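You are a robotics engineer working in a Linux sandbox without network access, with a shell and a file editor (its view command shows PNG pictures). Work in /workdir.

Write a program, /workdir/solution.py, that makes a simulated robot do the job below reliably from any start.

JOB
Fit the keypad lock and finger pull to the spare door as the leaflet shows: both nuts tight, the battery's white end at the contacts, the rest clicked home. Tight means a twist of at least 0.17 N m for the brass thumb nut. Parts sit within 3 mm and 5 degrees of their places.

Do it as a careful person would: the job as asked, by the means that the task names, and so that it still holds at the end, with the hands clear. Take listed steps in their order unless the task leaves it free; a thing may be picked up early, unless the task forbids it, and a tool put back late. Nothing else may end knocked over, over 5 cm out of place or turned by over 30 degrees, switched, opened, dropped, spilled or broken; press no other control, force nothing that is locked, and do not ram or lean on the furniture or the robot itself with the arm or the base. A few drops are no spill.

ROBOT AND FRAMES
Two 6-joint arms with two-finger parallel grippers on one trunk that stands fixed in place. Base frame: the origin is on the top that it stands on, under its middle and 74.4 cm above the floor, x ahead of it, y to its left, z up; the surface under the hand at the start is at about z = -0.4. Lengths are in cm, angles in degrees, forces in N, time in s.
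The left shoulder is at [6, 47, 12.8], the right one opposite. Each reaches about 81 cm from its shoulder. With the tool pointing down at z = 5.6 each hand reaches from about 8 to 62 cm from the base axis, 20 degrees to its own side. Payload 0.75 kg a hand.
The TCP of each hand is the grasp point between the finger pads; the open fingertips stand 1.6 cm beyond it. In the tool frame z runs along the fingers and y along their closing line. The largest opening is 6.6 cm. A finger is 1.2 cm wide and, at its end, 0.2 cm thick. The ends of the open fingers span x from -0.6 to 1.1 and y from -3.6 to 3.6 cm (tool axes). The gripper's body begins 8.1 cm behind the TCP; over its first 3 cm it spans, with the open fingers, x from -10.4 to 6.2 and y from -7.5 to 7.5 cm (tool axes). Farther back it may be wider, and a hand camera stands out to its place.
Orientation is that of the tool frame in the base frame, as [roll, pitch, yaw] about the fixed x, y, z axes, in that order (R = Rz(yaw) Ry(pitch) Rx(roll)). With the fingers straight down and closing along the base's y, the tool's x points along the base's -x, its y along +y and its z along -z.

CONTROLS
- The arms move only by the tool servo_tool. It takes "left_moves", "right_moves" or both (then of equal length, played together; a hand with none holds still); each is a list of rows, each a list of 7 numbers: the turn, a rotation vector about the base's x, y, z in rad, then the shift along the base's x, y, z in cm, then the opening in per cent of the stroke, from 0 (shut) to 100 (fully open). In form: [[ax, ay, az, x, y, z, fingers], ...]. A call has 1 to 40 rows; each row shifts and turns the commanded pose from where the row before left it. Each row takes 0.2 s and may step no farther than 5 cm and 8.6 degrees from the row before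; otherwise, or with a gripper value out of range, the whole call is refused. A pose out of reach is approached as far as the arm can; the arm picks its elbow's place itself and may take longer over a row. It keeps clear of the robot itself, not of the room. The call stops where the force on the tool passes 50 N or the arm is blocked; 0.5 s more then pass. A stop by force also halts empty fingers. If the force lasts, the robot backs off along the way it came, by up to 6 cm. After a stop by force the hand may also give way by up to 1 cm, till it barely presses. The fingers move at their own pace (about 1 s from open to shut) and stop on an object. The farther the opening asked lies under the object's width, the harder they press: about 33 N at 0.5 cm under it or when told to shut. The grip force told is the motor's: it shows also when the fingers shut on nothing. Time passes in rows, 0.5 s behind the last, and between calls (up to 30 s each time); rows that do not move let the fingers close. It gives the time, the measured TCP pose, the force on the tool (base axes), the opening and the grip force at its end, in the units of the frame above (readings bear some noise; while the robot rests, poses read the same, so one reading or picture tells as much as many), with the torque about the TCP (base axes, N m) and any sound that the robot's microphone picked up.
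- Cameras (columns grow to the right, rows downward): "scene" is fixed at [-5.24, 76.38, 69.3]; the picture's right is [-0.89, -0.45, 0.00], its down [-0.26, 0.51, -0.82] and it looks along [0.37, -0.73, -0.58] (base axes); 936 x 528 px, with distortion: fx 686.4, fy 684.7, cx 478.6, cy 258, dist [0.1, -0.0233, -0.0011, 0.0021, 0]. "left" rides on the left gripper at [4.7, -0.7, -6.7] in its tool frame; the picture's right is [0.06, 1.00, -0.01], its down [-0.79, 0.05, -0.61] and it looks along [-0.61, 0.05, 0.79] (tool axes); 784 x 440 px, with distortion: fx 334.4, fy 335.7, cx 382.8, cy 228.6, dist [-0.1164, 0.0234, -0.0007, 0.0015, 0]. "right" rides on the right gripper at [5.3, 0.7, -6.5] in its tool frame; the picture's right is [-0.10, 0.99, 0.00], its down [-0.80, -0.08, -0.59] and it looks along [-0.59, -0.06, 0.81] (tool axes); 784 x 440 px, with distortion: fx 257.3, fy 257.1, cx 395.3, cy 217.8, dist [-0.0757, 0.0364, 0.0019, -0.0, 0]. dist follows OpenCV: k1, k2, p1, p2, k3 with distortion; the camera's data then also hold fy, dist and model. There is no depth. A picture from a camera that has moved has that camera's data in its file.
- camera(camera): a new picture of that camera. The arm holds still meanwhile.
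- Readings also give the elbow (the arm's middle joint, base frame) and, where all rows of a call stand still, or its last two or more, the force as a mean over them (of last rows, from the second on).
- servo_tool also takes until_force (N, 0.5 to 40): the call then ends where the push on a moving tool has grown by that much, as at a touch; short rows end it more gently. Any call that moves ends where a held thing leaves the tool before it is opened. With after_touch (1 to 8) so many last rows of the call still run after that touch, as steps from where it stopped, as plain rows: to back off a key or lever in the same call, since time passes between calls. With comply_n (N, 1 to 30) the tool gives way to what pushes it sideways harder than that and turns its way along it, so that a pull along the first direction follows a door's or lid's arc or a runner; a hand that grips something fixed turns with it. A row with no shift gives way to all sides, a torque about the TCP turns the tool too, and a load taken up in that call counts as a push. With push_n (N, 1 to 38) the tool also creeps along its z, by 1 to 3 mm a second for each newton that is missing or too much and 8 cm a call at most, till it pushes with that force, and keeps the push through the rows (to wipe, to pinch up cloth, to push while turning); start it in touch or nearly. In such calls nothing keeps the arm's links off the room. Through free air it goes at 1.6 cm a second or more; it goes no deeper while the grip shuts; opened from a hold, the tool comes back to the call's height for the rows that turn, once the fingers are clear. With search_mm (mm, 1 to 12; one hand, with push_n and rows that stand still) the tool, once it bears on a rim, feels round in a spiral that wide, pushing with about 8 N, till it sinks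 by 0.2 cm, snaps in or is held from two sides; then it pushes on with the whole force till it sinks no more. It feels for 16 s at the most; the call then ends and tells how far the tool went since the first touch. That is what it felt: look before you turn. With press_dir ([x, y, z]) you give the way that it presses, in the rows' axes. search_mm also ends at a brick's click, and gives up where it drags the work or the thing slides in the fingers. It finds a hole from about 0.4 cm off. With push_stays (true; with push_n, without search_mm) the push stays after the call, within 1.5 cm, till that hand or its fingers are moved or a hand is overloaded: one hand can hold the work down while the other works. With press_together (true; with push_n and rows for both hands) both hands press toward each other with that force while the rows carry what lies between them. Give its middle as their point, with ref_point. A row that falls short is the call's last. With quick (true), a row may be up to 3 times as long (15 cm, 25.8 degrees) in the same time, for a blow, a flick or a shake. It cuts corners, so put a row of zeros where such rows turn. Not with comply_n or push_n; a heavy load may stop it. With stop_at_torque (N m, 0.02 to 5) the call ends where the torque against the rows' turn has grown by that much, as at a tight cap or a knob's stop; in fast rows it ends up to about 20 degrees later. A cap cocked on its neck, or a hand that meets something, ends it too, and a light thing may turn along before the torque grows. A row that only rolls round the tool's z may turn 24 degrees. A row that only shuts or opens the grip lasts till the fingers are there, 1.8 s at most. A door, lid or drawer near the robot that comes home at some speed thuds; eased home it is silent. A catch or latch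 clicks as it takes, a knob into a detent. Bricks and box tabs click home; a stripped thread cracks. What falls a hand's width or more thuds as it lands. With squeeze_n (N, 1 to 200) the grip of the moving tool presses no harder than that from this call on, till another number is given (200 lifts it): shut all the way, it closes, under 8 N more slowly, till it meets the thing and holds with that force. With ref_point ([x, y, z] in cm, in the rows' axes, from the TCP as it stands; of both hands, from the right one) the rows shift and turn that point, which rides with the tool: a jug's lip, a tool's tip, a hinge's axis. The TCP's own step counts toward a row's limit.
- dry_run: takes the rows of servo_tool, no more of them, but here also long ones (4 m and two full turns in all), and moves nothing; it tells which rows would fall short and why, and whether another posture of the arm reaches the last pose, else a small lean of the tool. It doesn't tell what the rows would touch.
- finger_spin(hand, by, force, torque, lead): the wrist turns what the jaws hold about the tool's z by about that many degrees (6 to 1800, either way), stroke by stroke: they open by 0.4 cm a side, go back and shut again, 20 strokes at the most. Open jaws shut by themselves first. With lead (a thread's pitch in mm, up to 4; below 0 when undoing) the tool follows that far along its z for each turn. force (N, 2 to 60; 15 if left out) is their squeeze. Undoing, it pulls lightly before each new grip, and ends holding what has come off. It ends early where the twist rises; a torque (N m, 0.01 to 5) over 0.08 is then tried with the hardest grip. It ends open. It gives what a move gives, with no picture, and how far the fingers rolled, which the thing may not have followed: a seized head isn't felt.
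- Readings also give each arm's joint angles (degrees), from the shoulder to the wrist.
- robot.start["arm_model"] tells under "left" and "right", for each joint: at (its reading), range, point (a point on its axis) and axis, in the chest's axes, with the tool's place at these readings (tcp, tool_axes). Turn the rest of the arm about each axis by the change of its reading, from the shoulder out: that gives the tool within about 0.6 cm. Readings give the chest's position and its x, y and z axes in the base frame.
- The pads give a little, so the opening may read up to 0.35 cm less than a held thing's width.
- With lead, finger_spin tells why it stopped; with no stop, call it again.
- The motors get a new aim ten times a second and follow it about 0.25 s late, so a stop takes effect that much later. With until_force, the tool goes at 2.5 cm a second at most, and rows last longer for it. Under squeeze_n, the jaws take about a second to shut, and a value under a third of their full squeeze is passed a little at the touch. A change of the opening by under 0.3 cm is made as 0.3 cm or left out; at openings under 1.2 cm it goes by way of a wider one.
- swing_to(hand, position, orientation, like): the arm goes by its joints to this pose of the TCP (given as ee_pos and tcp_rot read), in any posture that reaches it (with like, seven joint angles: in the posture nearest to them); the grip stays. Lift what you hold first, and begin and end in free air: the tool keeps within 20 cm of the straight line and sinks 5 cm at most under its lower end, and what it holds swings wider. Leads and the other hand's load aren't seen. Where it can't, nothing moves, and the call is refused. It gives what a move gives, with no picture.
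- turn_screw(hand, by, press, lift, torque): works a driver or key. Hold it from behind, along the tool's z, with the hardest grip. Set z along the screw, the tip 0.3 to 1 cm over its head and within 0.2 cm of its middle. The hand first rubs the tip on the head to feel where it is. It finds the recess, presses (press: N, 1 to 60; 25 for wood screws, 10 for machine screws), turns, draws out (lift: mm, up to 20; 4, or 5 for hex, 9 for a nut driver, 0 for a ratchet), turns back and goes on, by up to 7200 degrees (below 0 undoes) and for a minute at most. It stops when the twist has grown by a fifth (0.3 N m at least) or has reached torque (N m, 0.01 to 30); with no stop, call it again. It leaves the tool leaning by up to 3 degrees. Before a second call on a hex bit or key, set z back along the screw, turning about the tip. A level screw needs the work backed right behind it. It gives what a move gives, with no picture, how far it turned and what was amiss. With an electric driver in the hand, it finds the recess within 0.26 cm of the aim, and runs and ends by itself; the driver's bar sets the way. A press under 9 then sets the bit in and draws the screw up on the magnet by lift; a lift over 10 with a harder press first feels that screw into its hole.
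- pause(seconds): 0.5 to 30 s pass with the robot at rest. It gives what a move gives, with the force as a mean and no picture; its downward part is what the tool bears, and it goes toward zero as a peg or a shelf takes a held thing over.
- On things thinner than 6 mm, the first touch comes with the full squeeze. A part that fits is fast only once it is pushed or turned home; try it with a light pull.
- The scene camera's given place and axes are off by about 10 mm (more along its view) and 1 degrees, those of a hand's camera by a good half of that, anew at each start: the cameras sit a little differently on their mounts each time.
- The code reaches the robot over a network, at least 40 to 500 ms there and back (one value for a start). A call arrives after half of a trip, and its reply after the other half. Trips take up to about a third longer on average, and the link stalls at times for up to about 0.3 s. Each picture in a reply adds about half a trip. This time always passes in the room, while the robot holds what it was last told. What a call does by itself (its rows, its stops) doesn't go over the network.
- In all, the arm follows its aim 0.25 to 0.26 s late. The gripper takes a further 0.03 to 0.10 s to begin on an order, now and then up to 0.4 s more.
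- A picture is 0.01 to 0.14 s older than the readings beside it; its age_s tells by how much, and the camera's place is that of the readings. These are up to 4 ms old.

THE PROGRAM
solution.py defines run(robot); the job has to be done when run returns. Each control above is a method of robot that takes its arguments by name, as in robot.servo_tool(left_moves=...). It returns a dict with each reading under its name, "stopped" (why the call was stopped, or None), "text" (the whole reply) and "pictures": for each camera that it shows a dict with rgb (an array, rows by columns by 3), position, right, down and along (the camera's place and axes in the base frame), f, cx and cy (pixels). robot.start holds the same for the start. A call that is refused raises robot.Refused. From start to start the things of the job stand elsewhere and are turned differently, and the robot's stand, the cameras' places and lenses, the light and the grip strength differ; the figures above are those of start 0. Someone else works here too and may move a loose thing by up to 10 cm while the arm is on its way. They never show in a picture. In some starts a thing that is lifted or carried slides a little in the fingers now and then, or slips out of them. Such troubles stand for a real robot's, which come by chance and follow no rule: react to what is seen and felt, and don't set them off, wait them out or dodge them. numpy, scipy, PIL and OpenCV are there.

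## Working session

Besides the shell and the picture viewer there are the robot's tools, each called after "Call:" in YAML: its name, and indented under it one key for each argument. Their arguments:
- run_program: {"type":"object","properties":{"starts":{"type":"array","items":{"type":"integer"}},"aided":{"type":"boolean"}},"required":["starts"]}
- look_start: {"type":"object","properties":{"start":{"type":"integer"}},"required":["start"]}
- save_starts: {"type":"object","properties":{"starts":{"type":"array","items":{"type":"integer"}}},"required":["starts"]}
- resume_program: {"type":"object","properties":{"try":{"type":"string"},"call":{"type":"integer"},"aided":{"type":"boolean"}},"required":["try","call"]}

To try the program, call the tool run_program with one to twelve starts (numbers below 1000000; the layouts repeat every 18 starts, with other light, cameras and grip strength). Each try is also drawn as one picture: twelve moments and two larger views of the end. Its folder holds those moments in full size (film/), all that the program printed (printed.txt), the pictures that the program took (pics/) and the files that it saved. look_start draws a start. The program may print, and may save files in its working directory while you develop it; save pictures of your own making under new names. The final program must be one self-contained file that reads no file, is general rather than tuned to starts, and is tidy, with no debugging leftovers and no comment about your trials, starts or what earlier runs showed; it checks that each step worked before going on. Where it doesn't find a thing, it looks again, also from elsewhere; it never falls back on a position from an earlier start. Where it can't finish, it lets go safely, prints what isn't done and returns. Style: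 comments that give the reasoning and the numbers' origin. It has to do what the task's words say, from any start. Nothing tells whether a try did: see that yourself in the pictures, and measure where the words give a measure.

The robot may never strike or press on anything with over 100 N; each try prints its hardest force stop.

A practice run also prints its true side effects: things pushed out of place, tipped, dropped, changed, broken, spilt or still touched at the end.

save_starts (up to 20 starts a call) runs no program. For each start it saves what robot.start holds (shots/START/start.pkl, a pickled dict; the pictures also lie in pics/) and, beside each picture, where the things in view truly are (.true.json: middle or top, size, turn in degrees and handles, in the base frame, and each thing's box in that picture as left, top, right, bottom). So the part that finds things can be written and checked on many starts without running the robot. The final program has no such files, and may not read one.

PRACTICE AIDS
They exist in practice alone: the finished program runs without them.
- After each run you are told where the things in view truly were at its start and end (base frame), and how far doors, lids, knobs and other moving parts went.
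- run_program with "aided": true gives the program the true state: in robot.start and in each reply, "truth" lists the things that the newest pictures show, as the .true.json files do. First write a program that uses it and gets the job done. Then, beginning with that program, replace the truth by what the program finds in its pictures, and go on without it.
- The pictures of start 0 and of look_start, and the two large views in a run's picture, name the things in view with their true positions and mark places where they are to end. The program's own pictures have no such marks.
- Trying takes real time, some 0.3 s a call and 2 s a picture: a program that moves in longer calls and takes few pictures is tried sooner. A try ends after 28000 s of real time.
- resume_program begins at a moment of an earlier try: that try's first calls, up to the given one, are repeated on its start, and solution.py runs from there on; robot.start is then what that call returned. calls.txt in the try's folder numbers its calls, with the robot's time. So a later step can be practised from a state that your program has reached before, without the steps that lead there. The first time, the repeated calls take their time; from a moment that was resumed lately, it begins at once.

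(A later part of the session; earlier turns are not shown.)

```bash
cd /workdir; cat src/e_motion.py src/f_plan.py
```

```text
# ------------------------------------------------------------------------------------------
# Moving. Rows are relative and friction holds each joint up to a degree off its aim, so every
# move starts from the reading and is checked by the reading. Poses here are the tool's true ones.
# ------------------------------------------------------------------------------------------

STROKE = 6.6
# A joint that is nudged sticks and then jumps; one that comes the same way each time, slowing
# down, stops alike to a tenth of a degree. The run-up is about twice each joint's dead band.
RUN_UP = np.array([2.0, -4.0, -3.0, 1.8, 1.8, 2.2]) * DEG
RUN_UP_COURSE = (0.5, 1, 1, 0.6, 0.38, 0.25, 0.17, 0.1, 0.05, 0, 0)


class Setback(Exception):
    """A step went wrong, or cannot be done as things stand."""


class Arm:
    def __init__(self, robot, world, hand):
        self.robot, self.world, self.hand = robot, world, hand
        self.opening = STROKE
        self.held = self.grip = None  # the shape in the fingers and its pose in the tool's frame
        self.read(robot.start)
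        picture = robot.start["pictures"].get(hand) or robot.camera(camera=hand)["pictures"][hand]
        axes = np.column_stack([picture["right"], picture["down"], picture["along"]])
        self.stated_mount = inv(self.reading) @ pose(rot(rotvec(axes)), picture["position"])

    def read(self, reply):
        hand, self.reply = self.hand, reply
        turn = Rotation.from_euler("xyz", reply[hand + "_tcp_rot"], degrees=True).as_matrix()
        self.width = reply[hand + "_gripper_width"]
        self.force = np.array(reply.get(hand + "_mean force", reply[hand + "_wrist_force"]))
        # Joints and pose come rounded; taken together they are finer than either.
        q = np.delete(reply[hand + "_joint angles"], 2) * DEG
        miss = to_twist(inv(forward(hand, q)[0]) @ pose(turn, reply[hand + "_ee_pos"]))
        grain = np.array([0.03 * DEG] * 3 + [0.008] * 3)
        table = np.vstack([jacobian(hand, q) / grain[:, None], np.eye(6) / (0.05 * DEG)])
        self.q = q + np.linalg.lstsq(table, np.r_[miss / grain, np.zeros(6)], rcond=None)[0]
        self.reading = forward(hand, self.q)[0]

    @property
    def tool(self):
        return self.world.tool(self.hand, self.q)

    def joints(self, tool):
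        q = self.world.joints(self.hand, tool)
        if q is None:
            raise Setback(f"the {self.hand} arm cannot reach {tool[:3, 3].round()}")
        return q

    def send(self, poses, **options):
        """Shifts the arm's aim as from each of these readings to the next. Tells why it stopped."""
        opening = float(np.clip(100 * self.opening / STROKE, 0, 100))
        rows = []
        for before, after in zip(poses, poses[1:]):
            step = np.r_[rotvec(after[:3, :3] @ before[:3, :3].T), after[:3, 3] - before[:3, 3]]
            parts = int(max(norm(step[:3]) / (8 * DEG), norm(step[3:]) / 4.5)) + 1
            rows += [[*(step / parts).tolist(), opening]] * parts
        for first in range(0, len(rows), 40):
            moves = {self.hand + "_moves": rows[first:first + 40]}
            self.read(self.robot.servo_tool(**moves, **options))
            if self.reply["stopped"]:
                break
        return self.reply["stopped"]

    def set_fingers(self, opening, **options):
        self.opening = opening
        self.send([self.reading] * 4, **options)

    def shift(self, by, step=0.5, **options):
        count = int(norm(np.array(by)) / step) + 1
        return self.send([at(*np.array(by) * share) for share in np.linspace(0, 1, count + 1)],
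                         **options)

    def line(self, tool, step=1.5, **options):
        goal = forward(self.hand, self.joints(tool))[0]
        twist = to_twist(inv(self.reading) @ goal)
        count = int(max(norm(twist[3:]), norm(twist[:3]) / (4 * DEG)) / step) + 1
        return self.send([self.reading @ from_twist(twist * share)
                          for share in np.linspace(0, 1, count + 1)], **options)

    def within_reach(self, reading):
        """The same pose, drawn in toward the shoulder as far as the arm's length asks."""
        wrist = reading[:3, 3] - HAND * reading[:3, 2] - SHOULDER[self.hand]
        excess = norm(wrist[:2]) - np.sqrt(max(60.2**2 - wrist[2]**2, 1))
        return at(*(-max(excess, 0) * unit(wrist[:2]))) @ reading

    def rise(self, height, step=1.0):
        """Straight up until the TCP is at least at this height."""
        for _ in range(5):
            missing = height - self.tool[2, 3]
            if missing < 0.1:
                return
            lifts = np.linspace(0, missing + 0.8, int(missing / step) + 3)
            self.send([self.within_reach(at(z=lift) @ self.reading) for lift in lifts])
        raise Setback(f"the {self.hand} hand is held down")

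    def course(self, start, end, height):
        """Readings from one posture to another by the joints, with the TCP no lower than height."""
        ends = [forward(self.hand, q)[0] for q in (start, end)]
        count = int(max(norm(ends[1][:3, 3] - ends[0][:3, 3]) / 2.5,
                        abs(end - start).max() / (6 * DEG))) + 3
        heights = [max(height, self.world.tool(self.hand, q)[2, 3]) for q in (start, end)]
        out = []
        for share in (1 - np.cos(np.linspace(0, np.pi, count + 1))) / 2:
            q = start + share * (end - start)
            lift = np.interp(share, (0, 1), heights) - self.world.tool(self.hand, q)[2, 3]
            out.append(self.within_reach(at(z=lift) @ forward(self.hand, q)[0]))
        return out

    def settle(self, tool, miss_of, tries):
        """Repeats a run-up from above until miss_of(the tool's pose) is under 1; tells that miss."""
        goal = self.joints(tool)
        run_up = RUN_UP * [1, 1, -1 if goal[2] < 25 * DEG else 1, 1, 1, 1]  # keep the elbow bent
        aim, biases = self.q, []
        for _ in range(tries):
            # The first landing tells what to allow for; later ones are averaged against scatter.
            before, aim = aim, goal - (np.mean(biases[1:] or biases, axis=0) if biases else 0)
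            course = [before] + [aim + run_up * share for share in RUN_UP_COURSE]
            if self.send([forward(self.hand, q)[0] for q in course]):
                raise Setback(f"the {self.hand} arm was stopped: {self.reply['stopped']}")
            biases.append(self.q - aim)
            if miss_of(self.tool) < 1:
                break
        LOG("   settle", len(biases), round(miss_of(self.tool), 2))  # dev
        return miss_of(self.tool)

    def view(self):
        self.read(self.robot.pause(seconds=0.5))  # the joints creep a little after a move
        picture = self.robot.camera(camera=self.hand)["pictures"][self.hand]
        holding = [(self.held, self.grip)] if self.held else []
        view = View(self.hand, picture, self.q, self.width, holding)
        if self.hand in self.world.mounts:
            view.blot_fingers(self.world.mounts[self.hand])
        VIEW(view)  # dev
        return view


# ------------------------------------------------------------------------------------------
# Planning: where there is room for the hand, and how a thing can be taken.
# ------------------------------------------------------------------------------------------

# The robot's own mast and the feet of its arms, in the base frame.
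ROBOT_SOLIDS = [(disc(12.5, sides=12), -2, 6), (disc(9, sides=12), 6, 12), (disc(4.5, sides=12), 12, 90)]
for _y in (47, -47):
    ROBOT_SOLIDS += [(rect(30, 21, 1, _y), -2, 2), (disc(14, 6, _y, 12), 0, 18), (rect(16, 12, -8, _y), 0, 9)]
# The leaflet leans back behind the door; as a stair, in the door's frame.
LEAFLET_SOLIDS = [(rect(20, 66, 30 + 0.55 * z, 14), z - 4, z) for z in range(0, 28, 4)]
# One finger's cross-sections (z, least x, greatest x, thickness), and the corners of the body.
FINGER_SECTIONS = np.array([[-8, -3.3, 2.5, 4.2], [-4, -2.2, 2.0, 3.3], [-2.4, -1.6, 1.65, 2.1],
                            [-0.9, -1.1, 1.35, 1.3], [TIP, -0.4, 0.95, 0.25]])
BODY_POINTS = np.array([[x, side * y, z] for side in (1, -1) for z in (-8.1, -11, -15)
                        for x, y in ((-10.4, 0), (-10.4, 3), (-7, 4), (-3.5, 5), (-3.5, 7.5), (0, 7.5),
                                     (3.5, 7.5), (5, 5), (6.5, 2.5), (6.5, 0))] + [[6.5, 0, -5]])


def hand_points(opening):
    z = np.r_[np.arange(TIP, -3, -0.4), np.arange(-3.5, -8, -1)]
    low, high, thick = (np.interp(z, FINGER_SECTIONS[:, 0], column) for column in FINGER_SECTIONS.T[1:])
    return np.vstack([np.c_[x, side * (opening / 2 + y), z] for side in (1, -1)
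                      for x in (low, (low + high) / 2, high) for y in (thick, thick / 4)] + [BODY_POINTS])


@lru_cache
def shape_points(shape):
    return np.vstack([rim(polygon, z, ANY, 0.7)[:, :3] for polygon, low, high in shape.solids
                      for z in (low + 0.05, high - 0.05)]
                     + [np.c_[polygon, np.full(len(polygon), (low + high) / 2)]
                        for polygon, low, high in shape.solids if len(polygon) == 4])


class Room:
    """All that stands in the way, as convex bodies in the base frame."""

    def __init__(self, world, ignore=()):
        groups = [(np.eye(4), ROBOT_SOLIDS)]
        groups += [(spot.pose, spot.shape.solids) for spot in world.present if spot not in ignore]
        if world.door:
            groups.append((world.door.pose, LEAFLET_SOLIDS))
        planes, self.firsts = [], []
        for T, solids in groups:
            for polygon, low, high in solids:
                normals = walls(polygon)[1]
                sides = np.c_[normals, 0 * normals[:, 0], -(polygon * normals).sum(1)]
                self.firsts.append(len(planes))
                planes += list(np.vstack([sides, [0, 0, 1, -high], [0, 0, -1, low]]) @ inv(T))
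        self.planes = np.array(planes)

    def gap(self, points):
        """No more than the least distance from the points to any body; below 0 inside one."""
        beyond = self.planes[:, :3] @ points.T + self.planes[:, 3:]
        return np.maximum.reduceat(beyond, self.firsts).min()


class Grasp(NamedTuple):
    tool: np.ndarray  # the tool's pose in the thing's frame
    width: float  # the thing's width there
    opening: float  # of the fingers as they come down
    fits: bool  # whether the thing can be fitted in this grasp, or only moved
    cost: float


# Where a thing may be held: x, its width there, the fingertips' height, the tool's turns, and
# whether it can be fitted so. A width of nought is a hole that the shut fingers can drag it by.
ACROSS, SQUARE, ROUND = (0, 180), (0, 90, 180, 270), tuple(range(0, 360, 15))
HOLDS = {
    PULL: [(0, 3.2, 1.1, ACROSS, True)] + [(x, 3.2, 0.9, ACROSS, False) for x in (-2, 2, -4, 4)],
    PLATE: [(0, 5.04, 0.3, ACROSS, True), (Plate.SPINDLE_X, 0.69, 2.6, SQUARE, False)]
           + [(x, 5.04, 0.3, ACROSS, False) for x in (-4, 4, -7, 7)],
    NUT: [(0, 2.45, 0.25, ROUND, True)],
    BATTERY: [(-0.2, 2.6, 0.7, ACROSS, True), (-0.2, 4.6, 0.4, (90, 270), False)]
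             + [(x, 2.6, 0.4, ACROSS, False) for x in (-1.1, 0.7, -1.8, 1.5)],
    COVER: [(0, 5.6, 1.2, ACROSS, True), (-3.45, 0, 2.3, ROUND[::3], False)]
           + [(x, 5.6, 1.2, ACROSS, False) for x in (-3, 3, -7, 7)],
    KNOB: [(0, 3.1, 0.9, ROUND[::3], True)],
    KEY: [(0, 0.6, 2.1, ACROSS, True)],
    STAND: [(0, 4.4, 0.4, SQUARE, False)],
}
PAD_X = 0.15  # the pads' middle lies a little to this side of the tool's axis


@lru_cache
def grasps(shape):
    """All grasps, the plainest first. Leaning the tool lengthens its reach and clears edges."""
    out = []
    for x, width, tips, turns, fits in HOLDS[shape]:
        for turn, lean, spare in product(turns, (0, 12, -12, 24, -24, 36, 48), (1.6, 0.9)):
            if width or lean == 0:
                # The pivot is 0.6 cm up the pads; the lower corner of the tip keeps its height.
                tilt = pose(rot([0, -lean * DEG, 0]), 0) @ DOWN @ at(-PAD_X, 0, 0.6 - TIP)
                lowest = place(tilt, [[-0.15, 0, TIP], [0.9, 0, TIP]])[:, 2].min()
                cost = abs(lean) / 8 + (spare < 1) + (0 if fits else 5 + abs(x) / 3) + 8 * (width == 0)
                out.append(Grasp(at(x, 0, tips - lowest, turn * DEG) @ tilt, width,
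                                 min(width + spare, STROKE) if width else 0,
                                 fits and abs(lean) <= (0 if shape is NUT else 24), cost))
    return sorted(out, key=lambda grasp: grasp.cost)


def strain(hand, tool):
    """How awkward a pose is for an arm; infinite where there is no room for a run-up to it."""
    q = inverse(hand, tool)
    spare = np.array([5, 8, 16, 60, 125, 8]) * DEG  # also keeps elbow and wrist from stretching
    if q is None or any(q < JOINT_LOW + spare) or any(q > JOINT_HIGH - 6 * DEG):
        return np.inf
    return (q[5] / 2)**2 + q[3]**2 + max(0, 40 - q[2] / DEG) / 8


def way_out(room, shape, T, hand, elbow_room):
    """The shortest slide after which a thing can be lifted, with so much room on all sides.

    hand: the points of the hand that holds it. None if there is no such slide.
    """
    points = place(T, shape_points(shape))
    grown = points + np.c_[unit(points[:, :2] - T[:2, 3]) * 0.3, 0 * points[:, 0]]
    sides = [side * elbow_room * T[:3, 1] for side in (-1, 1)]
    column = np.vstack([grown + lift * UP + side for lift in (0.6, 1.8, 3) for side in sides])
    if room.gap(column) > 0.2:
        return np.zeros(3)
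    ways = [np.array([np.cos(angle), np.sin(angle), 0]) for angle in np.arange(24) * 15 * DEG]
    sliding = np.vstack([points[points[:, 2] < T[2, 3] + 1.9], points[points[:, 2] > T[2, 3] + 2.4], hand])
    least = min(room.gap(sliding) - 0.03, 0.25)
    for distance in np.arange(1, 16.0):
        ways = [way for way in ways if room.gap(sliding + distance * way) > least]
        gaps = [room.gap(column + distance * way) for way in ways]
        if ways and max(gaps) > 0.7:
            return distance * ways[np.argmax(gaps)]
    return None
```

```bash
cd /workdir; cat src/g_hands.py src/h_job.py; cat dev/hook.py dev/build.py
```

```text
# ------------------------------------------------------------------------------------------
# Handling: looking, travelling, taking and putting down.
# ------------------------------------------------------------------------------------------

PARK = (28, 38, 30, 0)
# For the left hand, mirrored for the right: x, y, z, turn, opening. Together these show the
# bench on that side and the door, and the fingers at several openings.
SURVEY = ((28, 38, 30, 0, 0), (42, 30, 30, 0, 0), (30, 26, 30, -60, STROKE), (26, 16, 28, -15, 4),
          (16, 24, 30, -40, STROKE), (2, 24, 30, 0, 2), (32, 38, 28, -90, 0), (24, 30, 30, 45, 0))
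KIT = (COVER, PULL, PLATE, STAND, BATTERY, NUT, NUT, KNOB)  # the plainest to see come first


class Hands:
    def __init__(self, robot):
        self.world = World()
        self.arms = {hand: Arm(robot, self.world, hand) for hand in SIDE}
        self.fitted = []  # the spots of the parts that are on the door for good
        _D.job = self  # dev

    def go_high(self, arm, x, y, z, turn):
        side = SIDE[arm.hand]
        self.travel(arm, at(x, y * side, z, turn * side * DEG) @ DOWN)

    def park(self, arm):
        if norm(arm.tool[:3, 3] * [1, SIDE[arm.hand], 1] - PARK[:3]) > 6:
            self.go_high(arm, *PARK)

    def make_way_for(self, arm):
        """The arms do not keep clear of each other by themselves."""
        for other in self.arms.values():
            if other is not arm:
                self.park(other)

    def travel(self, arm, tool):
        """Up, across and down. It crosses as low as is clear, so a slipping part falls little."""
        room, goal = Room(self.world), arm.joints(tool)
        points = hand_points(max(arm.opening, arm.width))
        if arm.held:
            points = np.vstack([points, place(arm.grip, shape_points(arm.held))])
        lowest = min(arm.tool[2, 3], tool[2, 3])
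        inward = inverse(arm.hand, at(24, 26 * SIDE[arm.hand], 16, -45 * DEG * SIDE[arm.hand]) @ DOWN)
        error = arm.tool @ inv(arm.reading)
        best = -np.inf, None, None
        for stops, height in product(([goal], [inward, goal]), np.arange(lowest, max(lowest, 20) + 1, 1.5)):
            course = [reading for start, end in zip([arm.q] + stops, stops)
                      for reading in arm.course(start, end, height)]
            gap = min(room.gap(place(error @ reading, points)) for reading in course[1:-1])
            if gap > best[0] + 0.2:
                best = gap, height, course
            if gap > 2.5:
                break
        _, height, course = best
        if best[0] < 1: LOG("   tight travel", best[0], height)  # dev
        arm.rise(height - 0.5)
        if arm.send([arm.reading] + course[1:]):
            raise Setback(f"the {arm.hand} arm was stopped: {arm.reply['stopped']}")
        miss = to_twist(inv(arm.tool) @ tool)
        if (norm(miss[3:]) > 1.5 or norm(miss[:3]) > 3 * DEG) and arm.line(tool):
            raise Setback(f"the {arm.hand} arm was stopped: {arm.reply['stopped']}")

    def overview(self, arm):
        self.make_way_for(arm)
        views = []
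        for *where, opening in SURVEY:
            self.go_high(arm, *where)
            if abs(opening - arm.opening) > 0.1:
                arm.set_fingers(opening)
            views.append(arm.view())
        return views

    def survey(self):
        world, views = self.world, []
        for arm in self.arms.values():
            self.park(arm)
        for hand, arm in self.arms.items():
            own = self.overview(arm)
            fit = find_mount([view for view in own if view.width > 1.5], arm.stated_mount)
            if fit.share < 0.6:
                raise Setback(f"the {hand} camera does not show its fingers")
            world.mounts[hand] = inv(fit.pose)
            for view in own:
                view.blot_fingers(world.mounts[hand])
            views += own
        if not world.find_door(views):
            raise Setback("the door was not found")
        LOG("door", world.door.value, world.bench.value[2], len(world.sightings))  # dev
        for shape in KIT:
            found = world.candidates(shape, views, world.bench.pose @ at(30), 52)
            found = [(support, T) for support, T in found if self.plausible(shape, T)]
            LOG(shape.name, [(round(s, 2), T[:2, 3]) for s, T in found[:2]], TRUTH(shape, found[0][1]))  # dev
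            if found:
                world.add(shape, world.bench, found[0][1])

    def plausible(self, shape, T, ignore=()):
        """Whether a thing could lie there: within reach and not inside another."""
        middle = T[:3, 3] + 0.4 * UP
        return (min(norm(middle - shoulder) for shoulder in SHOULDER.values()) < 76
                and Room(self.world, ignore).gap(middle[None]) > 0)

    def look(self, arm):
        """Takes a picture and learns from the held part, the door and the fitted parts in it."""
        world, view = self.world, arm.view()
        if arm.held:
            self.check_grip(arm, view)
        for spot in [world.door] + self.fitted:
            fit = world.sight(view, spot)
            if fit.share > 0.7 and fit.count > 15:
                world.record(view, spot, fit)
            if fit.count > 5 and fit.share < 0.8: LOG("   weak", spot.shape.name, fit.count, fit.share)  # dev
        world.solve(view)
        return view

    def check_grip(self, arm, view):
        """Measures how the part sits in the fingers. It is freest to tip about their closing line."""
        if abs(arm.width - arm.held_width) > 0.35:
            arm.held = None
            raise Setback("the part has left the fingers")
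        axes = abs(arm.grip[:3, :3].T)
        round_one = arm.held in (NUT, KNOB)
        doubt = np.r_[axes @ [1, 3, 6 if round_one else 1] * DEG, axes @ [0.2, 0.04, 0.1]]
        fit = self.world.fit(view, arm.held, arm.tool @ arm.grip, doubt, (12,) + COARSE_TO_FINE, arm.held)
        grip = self.world.mounts[arm.hand] @ fit.pose
        LOG("   grip", fit.count, fit.share, "change", TW(inv(arm.grip) @ grip))  # dev
        if fit.share > 0.55:
            arm.grip = grip
            view.holding = [(arm.held, grip)]

    def spot_again(self, view, spot, radius):
        """Seeks a loose thing round where it was; gives its new spot, or None."""
        world, shape = self.world, spot.shape
        mates = [other for other in world.present if spot in (other, other.parent) or other is spot.parent]
        mates = [other for other in mates if other is not world.door]
        centre = spot.parent.pose @ at(*spot.value[:2], spot.guess[2], spot.value[3])
        tried = []
        for _, T in world.candidates(shape, [view], centre, radius, mates)[:4]:
            if self.plausible(shape, T, mates):
                fit = world.fit(view, shape, T, [0.7 * DEG] * 2 + [0.2, 0.5, 0.5, 0.15], own=spot)
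                tried.append((fit.count * fit.share**3, fit, T))
        LOG("   again", shape.name, [(f.count, round(f.share, 2)) for _, f, _ in tried])  # dev
        _, fit, T = max(tried, key=lambda item: item[0], default=(0, None, None))
        if not fit or fit.share < 0.6 or fit.count < 20:
            return None
        world.remove(spot)
        spot = world.add(shape, spot.parent, T, (2, 2, spot.doubt[2], 0.5))
        world.record(view, spot, fit)
        world.solve(view)
        return spot

    def options(self, spot, arm):
        """(cost, grasp) of the grasps that this arm has reach and room for."""
        T, out = spot.pose, []
        room = Room(self.world, [spot])
        for grasp in grasps(spot.shape):
            tool = T @ grasp.tool
            cost = grasp.cost + max(strain(arm.hand, tool), strain(arm.hand, tool @ at(z=-3)))
            if cost < np.inf:
                points = place(tool, hand_points(grasp.opening))
                gap = min(room.gap(points), room.gap(place(tool, BODY_POINTS)) - 1)
                if gap > 0.1:
                    out.append((cost + 6 * max(0, 0.7 - gap), grasp))
        return sorted(out, key=lambda item: item[0])

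    def lookout(self, arm, tool, spot, distance):
        """A pose back along the camera's line of sight, from which the whole thing shows."""
        room = Room(self.world)
        for lean, back in product((0, 10, 20, 30), (0.45, 0.2, 0)):
            T = tool @ pose(rot([0, -lean * DEG, 0]), 0) @ at(back * distance, 0, -distance)
            if strain(arm.hand, T) < np.inf and room.gap(place(T, hand_points(STROKE))) > 1.5:
                return T
        raise Setback(f"there is no room to look at the {spot.shape.name}")

    def take(self, arm, spot, grasp):
        """Takes a thing whose spot was just checked, and slides it out from under the door."""
        world, shape = self.world, spot.shape
        room = Room(world, [spot])
        # Hover with the tips just over the thing, or as much higher as the run-up needs.
        hover = 1.2 if shape is PLATE and grasp.width > 1 else 2.2
        points = hand_points(grasp.opening)
        while hover < 6:
            q = arm.joints(spot.pose @ grasp.tool @ at(z=-hover))
            if min(room.gap(place(world.tool(arm.hand, q + share * RUN_UP), points))
                   for share in (0, 0.25, 0.5, 1)) > 0.6:
                break
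            hover += 0.7
        arm.opening = grasp.opening
        arm.line(spot.pose @ grasp.tool @ at(z=-hover - 1.5))
        for tolerance in (0.4, 0.1, 0.1):
            goal = spot.pose @ grasp.tool @ at(z=-hover)
            miss_of = partial(miss, goal, [tolerance, 1.5 * tolerance, 0.5], 1.5 * DEG)
            if miss_of(arm.tool) < 1:
                break
            arm.settle(goal, miss_of, 5)
            view = self.look(arm)
            fit = world.sight(view, spot, reaches=(12,) + COARSE_TO_FINE)
            LOG("   hover", fit.count, fit.share, TW(inv(spot.pose) @ world.camera(view) @ fit.pose))  # dev
            if fit.share < 0.55:
                raise Setback(f"the {shape.name} is no longer where it was")
            world.record(view, spot, fit)
            world.solve(view)
        goal = spot.pose @ grasp.tool
        for _ in range(3):
            way = (inv(arm.tool) @ goal)[2, 3]
            if way > 0.08:
                arm.shift(goal[:3, 2] * way, 0.35)
        LOG("   at grasp", TW(inv(goal) @ arm.tool), arm.force, TRUTH(shape, spot.pose))  # dev
        if miss(goal, [0.6, 0.6, 0.4], 5 * DEG, arm.tool) > 1:
            arm.shift(-goal[:3, 2] * (hover + 3))
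            raise Setback(f"the fingers did not get round the {shape.name}")
        arm.set_fingers(0)
        LOG("   shut", arm.width, TW(inv(goal) @ arm.tool), arm.force)  # dev
        if grasp.width and not -0.5 < arm.width - grasp.width < 0.45:
            arm.set_fingers(grasp.opening)
            arm.shift(-goal[:3, 2] * (hover + 3))
            raise Setback(f"the fingers missed the {shape.name}")
        # The pads centre the thing between them, and square it to them.
        off = to_twist(inv(goal) @ arm.tool) * [0, 1, shape in (NUT, KNOB), 1, 0, 1]
        arm.held, arm.held_width = shape, arm.width
        arm.grip = inv(grasp.tool @ from_twist(off))
        world.remove(spot)

    def let_go(self, arm, spare=1.0):
        arm.held = None
        arm.set_fingers(min(arm.width + spare, STROKE))
        arm.shift(-arm.tool[:3, 2] * 2)
        arm.rise(arm.tool[2, 3] + 2.5)

    def put(self, arm, parent, T):
        """Sets the held thing down at about this pose."""
        shape = arm.held
        self.travel(arm, at(z=3) @ T @ inv(arm.grip))
        self.look(arm)
        goal = at(z=0.7) @ T @ inv(arm.grip)
        arm.settle(goal, partial(miss, goal, [0.4, 0.4, 0.4], 1.5 * DEG), 3)
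        arm.shift([0, 0, T[2, 3] - (arm.tool @ arm.grip)[2, 3] - 0.3], 0.25)
        rest = arm.tool @ arm.grip
        LOG("   put", TW(inv(T) @ rest), arm.force)  # dev
        spot = self.world.add(shape, parent, at(*rest[:2, 3], T[2, 3], yaw_of(rest)))
        self.let_go(arm, 1.4)
        return spot


def miss(goal, shift, turn, T):
    """How far a pose is from the goal, as a multiple of the tolerances along and about its axes."""
    twist = to_twist(inv(goal) @ T)
    return max(norm(twist[3:] / shift), abs(twist[:3] / turn).max())


class Job(Hands):
    def loose(self, shape):
        spots = [spot for spot in self.world.present if spot.shape is shape and spot not in self.fitted]
        if not spots:
            raise Setback(f"the {shape.name} was not found")
        return spots[-1]

    def seats(self, shape, seat):
        turns = np.arange(0, 359, shape.period / DEG or 30)
        return [seat @ at(yaw=turn * DEG) for turn in turns]

    def choose(self, spot, seat):
        """The arm and grasp to take a thing with, and whether they will also do to fit it."""
        choices = []
        for arm in self.arms.values():
            for cost, grasp in self.options(spot, arm):
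                there = min(strain(arm.hand, at(z=3) @ T @ grasp.tool) for T in self.seats(spot.shape, seat)) \
                    if grasp.fits and seat is not None else np.inf
                if there < np.inf:
                    choices.append((cost + there + grasp.cost, arm, grasp, True))
                elif spot.parent is not self.world.door or seat is None:
                    choices.append((cost + 7, arm, grasp, False))
        if not choices:
            raise Setback(f"no hand can get at the {spot.shape.name}")
        return min(choices, key=lambda choice: choice[0])[1:]

    def relay_pose(self, arm):
        """A free place on the door that both arms reach."""
        world, room, best = self.world, Room(self.world), []
        points = shape_points(arm.held)
        for x, y, turn in product((-14, -12, -10), range(-16, 10, 2), range(0, 360, 30)):
            local = at(x, y, 0, turn * DEG)
            T = world.door.pose @ local
            cost = strain(arm.hand, at(z=3) @ T @ inv(arm.grip))
            cost += max(norm(T[:2, 3] - shoulder[:2]) for shoulder in SHOULDER.values()) / 2
            if cost < np.inf and place(local, points)[:, 0].min() > -17:
                best.append((cost, T))
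        for _, T in sorted(best, key=lambda item: item[0]):
            ring = np.c_[disc(8), np.full(24, 0.15)]
            if room.gap(place(T, np.vstack([points * [1.2, 1.5, 1] + 0.1 * UP, ring]))) > 0.1:
                return T
        raise Setback("there is no free place on the door")

    def fetch(self, shape, seat):
        """Ends with the thing in a hand that can fit it; or, without a seat, on the door."""
        world = self.world
        for _ in range(6):
            spot = self.loose(shape)
            arm, grasp, fits = self.choose(spot, seat)
            LOG(" fetch", shape.name, arm.hand, fits, spot.pose[:3, 3], TW(grasp.tool @ DOWN))  # dev
            self.make_way_for(arm)
            arm.opening = STROKE
            was = spot.pose
            self.travel(arm, self.lookout(arm, was @ grasp.tool, spot, 13 if shape in (PLATE, COVER) else 8))
            view = self.look(arm)
            spot = self.spot_again(view, spot, 2.5) or self.spot_again(view, spot, 13)
            if not spot:
                spot = self.loose(shape)
                self.travel(arm, self.lookout(arm, was @ grasp.tool, spot, 25))
                arm.set_fingers(0)
                spot = self.spot_again(self.look(arm), spot, 13)
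            if not spot:
                raise Setback(f"the {shape.name} is gone")
            if shape.period < 6:  # name its turn as before, so that the chosen grasp still holds
                turn = wrap(yaw_of(was) - yaw_of(spot.pose))
                grasp = grasp._replace(tool=at(yaw=turn - (wrap(turn, shape.period) if shape.period else 0)) @ grasp.tool)
                was = was @ at(yaw=-turn + (wrap(turn, shape.period) if shape.period else 0))
            if miss(was, [1.5] * 3, 15 * DEG, spot.pose) > 1:
                continue
            room = Room(world, [spot])
            hand = place(spot.pose @ grasp.tool, hand_points(grasp.opening))
            if room.gap(hand) < 0.1:
                continue
            liftable = grasp.cost < 5 or shape not in (PLATE, COVER)
            slide = np.zeros(3) if shape is KEY else way_out(room, shape, spot.pose, hand, 0 if liftable else 2.5)
            if slide is None:
                raise Setback(f"the {shape.name} is trapped")
            self.take(arm, spot, grasp)
            if slide.any():
                start = arm.tool
                arm.shift(slide + 0.5 * unit(slide), 0.6)
                LOG("   slid", slide, TW(arm.tool @ inv(start)), arm.tool[:3, 3] - start[:3, 3], arm.force)  # dev
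            if not liftable:
                rest = arm.tool @ arm.grip
                world.add(shape, world.bench, at(*rest[:2, 3], spot.pose[2, 3], yaw_of(rest)))
                self.let_go(arm, 1.2 if grasp.width else -1)
                continue
            arm.rise(arm.tool[2, 3] + 3, 0.5)
            if fits:
                return arm
            self.put(arm, world.door, self.relay_pose(arm))
            if seat is None:
                return arm
        raise Setback(f"the {shape.name} could not be taken")

    def insert(self, arm, parent, local, mouth, play):
        shape = arm.held
        local = min(self.seats(shape, local), key=lambda T: strain(arm.hand, at(z=3) @ parent.pose @ T @ inv(arm.grip)))
        off = lambda: inv(parent.pose @ local) @ arm.tool @ arm.grip
        self.travel(arm, at(z=mouth + 3) @ parent.pose @ local @ inv(arm.grip))
        self.look(arm)
        size = norm(shape_points(shape)[:, :2]).max()
        turn = np.array([1 * DEG, min(1 * DEG, 0.1 / size), min(2 * DEG, play / size)])
        for height, slack in ((1.0, 4), (0.3, 1)):
            goal = at(z=mouth + height) @ parent.pose @ local
            arm.settle(goal @ inv(arm.grip), lambda tool: miss(goal, np.array([play, play, 0.25]) * slack, turn * slack, tool @ arm.grip), 10)
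            if slack > 1:
                self.look(arm)
        LOG("   hover", TW(off()), arm.force)
        self.look(arm)
        LOG("   hover2", TW(off()), TRUTH(shape, arm.tool @ arm.grip))
        arm.shift([0, 0, -0.8], 0.2)
        LOG("   down1", TW(off()), arm.force)
        arm.shift([0, 0, -off()[2, 3] - 0.3 if off()[2, 3] < mouth - 0.25 else -0.5], 0.2)
        LOG("   down2", TW(off()), arm.force)
        self.look(arm)
        LOG("   down2", TW(off()), TRUTH(shape, arm.tool @ arm.grip))
        if off()[2, 3] > mouth - 0.25:
            arm.send([arm.reading] * 6, push_n=10, search_mm=3)
            LOG("   search", TW(off()), arm.force)
            self.look(arm)
        if shape is NUT:
            for _ in range(4):
                arm.read(arm.robot.finger_spin(hand=arm.hand, by=1800, force=20, torque=0.25, lead=1.0))
                LOG("   spun", TW(off()), arm.force, arm.q / DEG)
                if "twist" in arm.reply["text"]:
                    break
        elif shape is not PULL:
            arm.send([arm.reading] * 10, push_n=30 if shape is not PLATE else 10)
            LOG("   pushed", TW(off()), arm.force)
            self.look(arm)
        self.let_go(arm)
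        self.inspect(arm, shape, parent, local)
        if shape is PULL:
            arm.set_fingers(0)
            goal = parent.pose @ local @ at(0, 0, 5.5) @ pose(inv(arm.grip)[:3, :3], 0)
            self.travel(arm, at(z=2) @ goal)
            arm.settle(goal, partial(miss, goal, [0.3, 0.2, 0.5], 3 * DEG), 4)
            arm.shift([0, 0, -3], 0.4)
            LOG("   press0", TW(inv(parent.pose @ local) @ arm.tool @ DOWN), arm.force)
            arm.send([arm.reading] * 10, push_n=35)
            LOG("   press1", TW(inv(parent.pose @ local) @ arm.tool @ DOWN), arm.force)
            arm.rise(goal[2, 3] + 2)
            self.world.remove(self.fitted.pop())
            self.inspect(arm, shape, parent, local)
        return self.fitted[-1]

    def inspect(self, arm, shape, parent, local):
        spot = self.world.add(shape, parent, parent.pose @ local, (0.15, 0.15, 0.5, 0.05))
        self.fitted.append(spot)
        tool = at(*spot.pose[:2, 3], spot.pose[2, 3] + shape.face, yaw_of(arm.tool @ DOWN)) @ DOWN
        arm.opening = STROKE
        for distance, turn in ((6, 0), (10, 40)):
            self.travel(arm, self.lookout(arm, tool @ at(yaw=turn * DEG * SIDE[arm.hand]), spot, distance))
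            self.look(arm)
        LOG("  seated", shape.name, spot.value - spot.guess, TRUTH(shape, spot.pose))

    def fit(self, shape, parent, local, mouth, play):
        LOG("==", shape.name)
        arm = self.fetch(shape, parent.pose @ local)
        return self.insert(arm, parent, local, mouth, play)

    def run(self):
        self.survey()
        door = self.world.door
        self.fit(PULL, door, at(z=-1.65), 1.65, 0.06)
        plate = self.fit(PLATE, door, at(0, 7.4), 2.0, 0.06)
        for side in (-1, 1):
            self.fit(NUT, door, at(side * 6.62, 7.4, 1.0), 1.0, 0.05)
        self.fit(BATTERY, plate, at(1.83, 0, 1.0), 0.57, 0.06)
        self.fit(COVER, plate, at(z=0.2), 1.7, 0.06)
        knob = self.fit(KNOB, plate, at(-3.43, 0, 3.1), 1.3, 0.05)
        self.fetch(STAND, None)
        stand = self.loose(STAND)
        self.world.add(KEY, stand, stand.pose @ at(z=0.7), (0.5, 0.5, 0.05, 2))
        self.fit(KEY, knob, at(z=1.3), 1.2, 0.04)


def run(robot):
    Job(robot).run()
import pickle as _pk, time as _tm, traceback as _tb
np.set_printoptions(precision=2,suppress=True,linewidth=200)
class _D: n=0; t=0; log=[]; views=[]; truth={}; job=None; states=[]
def LOG(*a):
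    open('log.txt','a').write(f'[{_D.n} {_D.t:.0f}s] '+' '.join(('%.2f'%x if isinstance(x,float) else str(x)) for x in a)+'\n')
def VIEW(v):
    v.n=_D.n; _D.views.append(dict(n=_D.n,hand=v.hand,joints=v.joints,width=v.width,holding=[(type(s).__name__,g) for s,g in v.holding],lens={k:x for k,x in v.lens.items() if k!='rgb'},truth=_D.now))
    if _D.job is not None and v.hand in _D.job.world.mounts:
        w=_D.job.world; _D.views[-1].update(camera=w.camera(v),mount=w.mounts[v.hand],present=[(type(s.shape).__name__,s.pose) for s in w.present])
def TRUTH(shape,T):
    l=_D.truth.get(shape.name.split()[-1])
    if not l: return ''
    t=min(l,key=lambda t:norm(np.array(t['centre'][:2])-T[:2,3]))
    return f"truth-est {np.r_[t['centre'][:2],t['foot_top_z'][0]]-T[:3,3]} yaw {wrap((t['yaw']+90)*DEG-yaw_of(T),shape.period or 1e-4)/DEG:.1f} tilt {t['tilt']}"
def TW(T):
    t=to_twist(T); return f'{t[3:]} r{(t[:3]/DEG).round(1)}'
class _R:
    def __init__(s,r): s._r=r; s.start=r.start; s.Refused=r.Refused; s._k=set(r.start)|{'taken'}
    def __getattr__(s,n):
        def f(**a):
            _D.n+=1; r=getattr(s._r,n)(**a); _D.t=r.get('t',_D.t); _D.now=r.get('truth',[])
            o={}
            for t in _D.now: o.setdefault(t['name'].split()[-1],[]).append(t)
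            _D.truth.update(o)
            _D.log.append((_D.n,n,a,{k:v for k,v in r.items() if k not in('pictures',)}))
            x=[l for l in r['text'].split('\n') if l and not l.startswith(('t:','left_','right_','chest ','taken')) and 'allow a turn' not in l]
            if x and n!='camera': LOG('      >',n,{k:v for k,v in a.items() if 'moves' not in k},' | '.join(x)[:400])
            return r
        return f
_run=run
def run(robot):
    try: _run(_R(robot))
    except Exception: LOG(_tb.format_exc()); raise
    finally: LOG('cpu',_tm.process_time()); _pk.dump(dict(log=_D.log,views=_D.views),open('dev.pkl','wb'))
import glob,sys,re
s=''.join(open(f).read().rstrip('\n')+'\n\n\n' for f in sorted(glob.glob('/workdir/src/[a-z]_*.py')))
if len(sys.argv)>1 and sys.argv[1]=='final':
    s='\n'.join(l for l in s.split('\n') if not l.endswith('# dev')).rstrip('\n')+'\n'
else:
    for f in sys.argv[1:]: s+=open(f).read()+'\n'
    s+=open('/workdir/dev/hook.py').read()
open('/workdir/solution.py','w').write(s); compile(s,'solution.py','exec')
```

```bash
cd /workdir; cat dev/lib.py dev/layouts.py dev/t17.py dev/mont.py; ls runs | head -80
```

```text
import glob,pickle,time,sys
for f in sorted(glob.glob('/workdir/src/[a-z]_*.py')): exec(compile(open(f).read(),f,'exec'))
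np.set_printoptions(precision=2,suppress=True,linewidth=190)
def rd(d,h): return pose(Rotation.from_euler('xyz',d[h+'_tcp_rot'],degrees=True).as_matrix(),d[h+'_ee_pos'])
def mkview(p,d,h,name=''):
    T=rd(d,h); v=View(h,p,inverse(h,T),d[h+'_gripper_width']); U,_,W=np.linalg.svd(np.array([p['right'],p['down'],p['along']]).T)
    v.stated=inv(T)@pose(U@W,p['position']); v.name=name; v.tool=T; return v
def tru(l):
    o={}
    for t in l: o.setdefault(t['name'].split()[-1],[]).append(at(*t['centre'][:2],t['foot_top_z'][0],(t['yaw']+90)*DEG))
    return o
def load(run):
    log=pickle.load(open(run+'/log.pkl','rb')); fs=sorted(glob.glob(run+'/pics/*.png'))[3:]; out=[]; last=log[0][2]; k=0
    for n,a,d,c in log:
        if 't' in d: last=d
        if n=='camera':
            h=a['camera']; f=fs[k]; k+=1; assert h in f
            if h=='scene': continue
            v=mkview({**d['pictures'][h],'rgb':cv2.imread(f)[:,:,::-1]},last,h,f.split('/')[-1][:-4]); v.truth=tru(d.get('truth',[])); out.append(v)
    return out
def draw(v,T,rows,im=None,col=(0,255,0)):
    im=v.lens['rgb'][:,:,::-1].copy() if im is None else im
    for p in np.clip(v.project(place(T,rows[:,:3])),-1e4,1e4).round().astype(int): cv2.circle(im,tuple(p.tolist()),0,col,-1)
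    return im
def crop(v,T,rows,size=300,txt=''):
    u=v.project(place(T,rows[:,:3])); ok=v.shows(u); w=u[ok] if ok.any() else np.array([[0,0],[783,439]]); c=(w.min(0)+w.max(0))/2; s=-size/((w.max(0)-w.min(0)).max()+24)
    im=cv2.warpAffine(v.lens['rgb'][:,:,::-1].copy(),np.array([[s,0,size/2-s*c[0]],[0,s,size/2-s*c[1]]]),(size,size),flags=2)
    ag=np.zeros(len(u),bool); ag[ok]=v.equations(T,rows,2)[1]
    for p,o,a in zip(u,ok,ag): cv2.circle(im,tuple(np.clip(((p-c)*s+size/2).round(),-1e4,1e4).astype(int).tolist()),1,(0,255,0) if a else (0,0,255) if o else (255,0,255),-1)
    cv2.putText(im,txt,(2,12),0,.45,(0,255,255)); return im
def sheet(L,cols,out='dev/m.jpg'):
    L=list(L)
    while len(L)%cols: L.append(L[0]*0)
    cv2.imwrite(out,np.vstack([np.hstack(L[i:i+cols]) for i in range(0,len(L),cols)]))
SHN={type(s).__name__:s for s in (DOOR,PULL,PLATE,NUT,BATTERY,COVER,KNOB,KEY,STAND)}
def loadd(run,only=None):
    D=pickle.load(open(f'/workdir/runs/{run}/dev.pkl','rb')); out=[]
    fs=sorted(glob.glob(f'/workdir/runs/{run}/pics/*.png'),key=lambda f:int(f.split('/')[-1].split('_')[0]))[3:]
    for d,f in zip(D['views'],fs):
        if only is not None and d['n'] not in only: continue
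        im=cv2.imread(f)
        if im is None: continue
        v=View(d['hand'],{**d['lens'],'rgb':im[:,:,::-1]},d['joints'],d['width'],[(SHN[s],g) for s,g in d['holding']]); v.d=d; v.n=d['n']; v.truth=tru(d['truth']); out.append(v)
        if 'mount' in d: v.blot_fingers(d['mount'])
    return out,D['log']
def LOG(*a): print(*['%.2f'%x if isinstance(x,float) else x for x in a])
def TW(T):
    t=to_twist(T); return f'{t[3:]} r{(t[:3]/DEG).round(1)}'
def TRUTH(*a): return ''
def offline(run):
    A,log=loadd(run); W=World(); import json
    for h in SIDE:
        vs=[v for v in A if v.hand==h]; p=vs[0].lens; st=inv(forward(h,vs[0].joints)[0])@pose(np.column_stack([p['right'],p['down'],p['along']]),p['position'])
        W.mounts[h]=inv(find_mount([v for v in vs if v.width>1.5][:4],st).pose)
        for v in vs: v.blot_fingers(W.mounts[h])
    W.find_door(A[:14]); return W,A
import json,re
DOORS={0:(35.0,0.9,.25),1:(35.93,-.36,-.02),2:(32.72,.42,-.21),4:(31,6.9,.087),6:(36.07,-6.42,-.13),9:(37.44,-4.65,-.14),15:(37.9,.55,-.02)}
for d in glob.glob('/workdir/runs/012_*'):
    m=re.search(r'True \[(.*?)\]',open(d+'/log.txt').read())
    if m: v=list(map(float,m[1].split())); DOORS[int(d.split('start')[1])]=(v[0],v[1],v[3])
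SH=dict(cover=COVER,pull=PULL,plate=PLATE,stand=STAND,key=KEY,battery=BATTERY,nut=NUT,knob=KNOB)
def layout(s):
    th={}
    for f in glob.glob(f'/workdir/shots/{s}/pics/*.true.json'):
        for t in json.load(open(f))['things']: th[t['name'],tuple(t['centre'])]=t
    for f in glob.glob(f'/workdir/runs/012_start{s}/dev.pkl'):
        for v in pickle.load(open(f,'rb'))['views']:
            for t in v['truth']: th[t['name'],tuple(t['centre'])]=t
    T=tru(th.values()); W=World(); W.bench.value[2]=T['pull'][0][2,3]; x,y,a=DOORS[s]; W.door=W.add(DOOR,W.bench,W.bench.pose@at(x,y,4,a))
    for k,sh in SH.items():
        for O in T.get(k,[]): W.add(sh,W.bench,O)
    return W,T
exec(open('dev/lib.py').read()); exec(open('dev/layouts.py').read())
class FA:
    def __init__(s,h): s.hand=h
SEAT={PULL:at(z=-1.65),PLATE:at(0,7.4),NUT:at(6.62,7.4,1),BATTERY:at(1.83,7.4,1),COVER:at(0,7.4,.2),KNOB:at(-3.43,7.4,3.1)}
for s in map(int,sys.argv[1:]):
    W,T=layout(s); J=Job.__new__(Job); J.world=W; J.arms={h:FA(h) for h in SIDE}; W.present=[p for p in W.present if p.shape is not KEY]; o=[]; t0=time.time()
    for sp in W.present[1:]:
        try:
            a,g,f=J.choose(sp,W.door.pose@SEAT[sp.shape] if sp.shape in SEAT else None); room=Room(W,[sp]); hp=place(sp.pose@g.tool,hand_points(g.opening))
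            w=way_out(room,sp.shape,sp.pose,hp,0 if g.cost<5 or sp.shape not in(PLATE,COVER) else 2.5); lean=round(np.arccos(-g.tool[2,2].clip(-1,1))/DEG)
            o.append(f"{sp.shape.name.split()[-1]}:{a.hand[0].upper() if f else a.hand[0]}"+(f' lean{lean}' if lean else '')+(f' x{g.tool[0,3]:.0f}w{g.width}' if g.cost>=5 and sp.shape is not STAND else '')+(' TRAP' if w is None else f' slide{norm(w):.0f}' if w.any() else '')+(f' gap{room.gap(hp):.1f}' if room.gap(hp)<.6 else ''))
        except Setback as e: o.append(str(e).upper())
    print(s,', '.join(o),round(time.time()-t0))
import sys,cv2,numpy as np,argparse
ap=argparse.ArgumentParser(); ap.add_argument('out'); ap.add_argument('files',nargs='+'); ap.add_argument('-c',type=int,default=2); ap.add_argument('-r',action='store_true'); ap.add_argument('-s',type=float,default=1); ap.add_argument('-g',type=float,default=1); ap.add_argument('--crop',default=None)
a=ap.parse_args()
ims=[]
for f in a.files:
    im=cv2.imread(f)
    if a.crop:
        x0,y0,x1,y1=map(int,a.crop.split(',')); im=im[y0:y1,x0:x1]
    if a.r: im=im[::-1,::-1]
    im=cv2.resize(im,None,fx=a.s,fy=a.s,interpolation=cv2.INTER_CUBIC if a.s>1 else cv2.INTER_AREA)
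    im=(255*(im/255.)**(1/a.g)).astype(np.uint8)
    cv2.putText(im,'/'.join(f.split('/')[-3::2]) if len(set(x.split('/')[-3] if x.count('/')>1 else '' for x in a.files))>1 else f.split('/')[-1],(2,12),0,0.4,(0,255,255),1)
    ims.append(im)
H=max(i.shape[0] for i in ims);W=max(i.shape[1] for i in ims)
ims=[cv2.copyMakeBorder(i,0,H-i.shape[0],0,W-i.shape[1],0) for i in ims]
while len(ims)%a.c: ims.append(ims[0]*0)
cv2.imwrite(a.out,np.vstack([np.hstack(ims[i:i+a.c]) for i in range(0,len(ims),a.c)]),[cv2.IMWRITE_JPEG_QUALITY,88] if a.out.endswith('jpg') else [])
002_start1
003_start4
004_start4
005_start4
007_start0
007_start1
007_start15
007_start2
007_start6
007_start9
008_start16
008_start2
008_start6
009_start1
009_start15
009_start19
010_start15
010_start4
011_start15
011_start4
011_start7
012_start10
012_start11
012_start12
012_start13
012_start14
012_start17
012_start3
012_start5
012_start7
012_start8
```

```bash
cd /workdir; python dev/build.py && echo ok; ls runs/004_start4/pics runs/005_start4/pics | head -80
```

```text
ok
runs/004_start4/pics:
000_left.json
000_left.png
000_right.json
000_right.png
000_scene.json
000_scene.png
002_left.json
002_left.png
004_left.json
004_left.png
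007_left.json
007_left.png
009_left.json
009_left.png
012_left.json
012_left.png
014_left.json
014_left.png
016_left.json
016_left.png
019_left.json
019_left.png
021_left.json
021_left.png
023_left.json
023_left.png

runs/005_start4/pics:
000_left.json
000_left.png
000_right.json
000_right.png
000_scene.json
000_scene.png
005_left.json
005_left.png
007_left.json
007_left.png
010_left.json
010_left.png
012_left.json
012_left.png
014_left.json
014_left.png
017_left.json
017_left.png
019_left.json
019_left.png
022_left.json
022_left.png
028_left.json
028_left.png
030_left.json
030_left.png
033_left.json
033_left.png
035_left.json
035_left.png
038_left.json
038_left.png
040_left.json
040_left.png
044_left.json
044_left.png
047_left.json
047_left.png
049_left.json
049_left.png
052_left.json
052_left.png
054_left.json
054_left.png
058_left.json
058_left.png
060_left.json
060_left.png
063_left.json
063_left.png
065_left.json
```

View /workdir/start0/pics/000_scene.png

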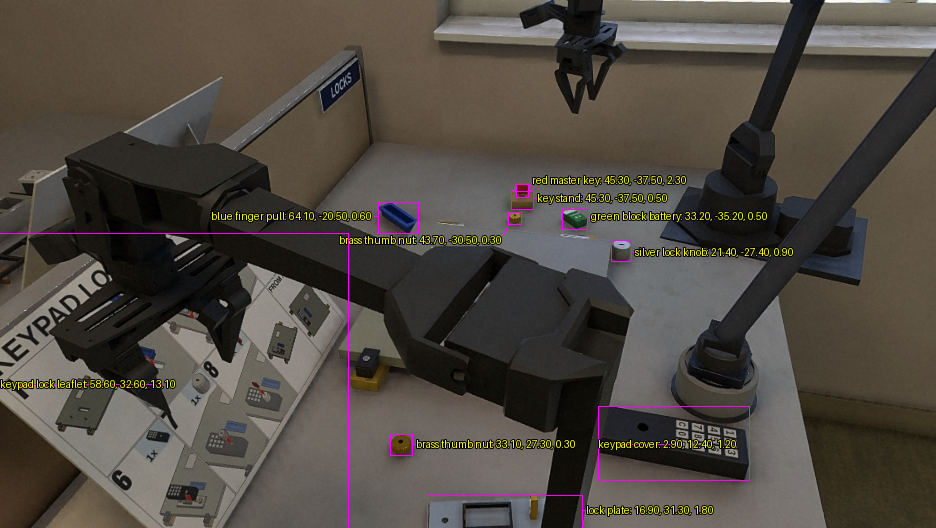

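Call:
run_program:
  starts: [8]
  aided: true

```text
start 8: the program crashed; ended at 154 s after 69 calls; force stops 0; side effects: none; picture: runs/013_start8/film.png
truly, at the start (base frame, cm): lock plate middle [39.3, 25.0, 2.2], turned -101.0 degrees; blue finger pull middle [32.2, -25.1, 1.0], turned -91.0 degrees; brass thumb nut middle [2.2, -17.8, 0.7], turned 104.0 degrees; brass thumb nut middle [14.0, -25.9, 0.7], turned 22.0 degrees; green block battery middle [11.7, -15.0, 0.8], turned 0.0 degrees; keypad cover middle [19.9, 30.3, 1.5], turned -35.0 degrees; silver lock knob middle [51.0, 33.6, 1.2], turned 10.0 degrees; red master key middle [32.5, -40.7, 2.6], turned 91.0 degrees; key stand middle [32.5, -40.7, 0.9], turned -94.0 degrees; keypad lock leaflet middle [70.5, 13.5, 13.6], turned -97.0 degrees
truly, at the end (base frame, cm): lock plate middle [39.3, 25.0, 2.2], turned -101.0 degrees; blue finger pull middle [32.2, -25.1, 1.0], turned -91.0 degrees; brass thumb nut middle [2.2, -17.8, 0.7], turned 104.0 degrees; brass thumb nut middle [14.0, -25.9, 0.7], turned 22.0 degrees; green block battery middle [11.7, -15.0, 0.8], turned 0.0 degrees; keypad cover middle [19.9, 30.3, 1.5], turned -35.0 degrees; silver lock knob middle [51.0, 33.6, 1.2], turned 10.0 degrees; red master key middle [32.5, -40.7, 2.6], turned 91.0 degrees; key stand middle [32.5, -40.7, 0.9], turned -94.0 degrees
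Traceback (most recent call last):
  File "solution.py", line 1526, in run
    try: _run(_R(robot))
         ~~~~^^^^^^^^^^^
  File "solution.py", line 1492, in run
    Job(robot).run()
    ~~~~~~~~~~~~~~^^
  File "solution.py", line 1478, in run
    self.fit(PULL, door, at(z=-1.65), 1.65, 0.06)
    ~~~~~~~~^^^^^^^^^^^^^^^^^^^^^^^^^^^^^^^^^^^^^
  File "solution.py", line 1472, in fit
    arm = self.fetch(shape, parent.pose @ local)
  File "solution.py", line 1361, in fetch
    arm, grasp, fits = self.choose(spot, seat)
                       ~~~~~~~~~~~^^^^^^^^^^^^
  File "solution.py", line 1336, in choose
    raise Setback(f"no hand can get at the {spot.shape.name}")
<run_path>.Setback: no hand can get at the finger pull
```

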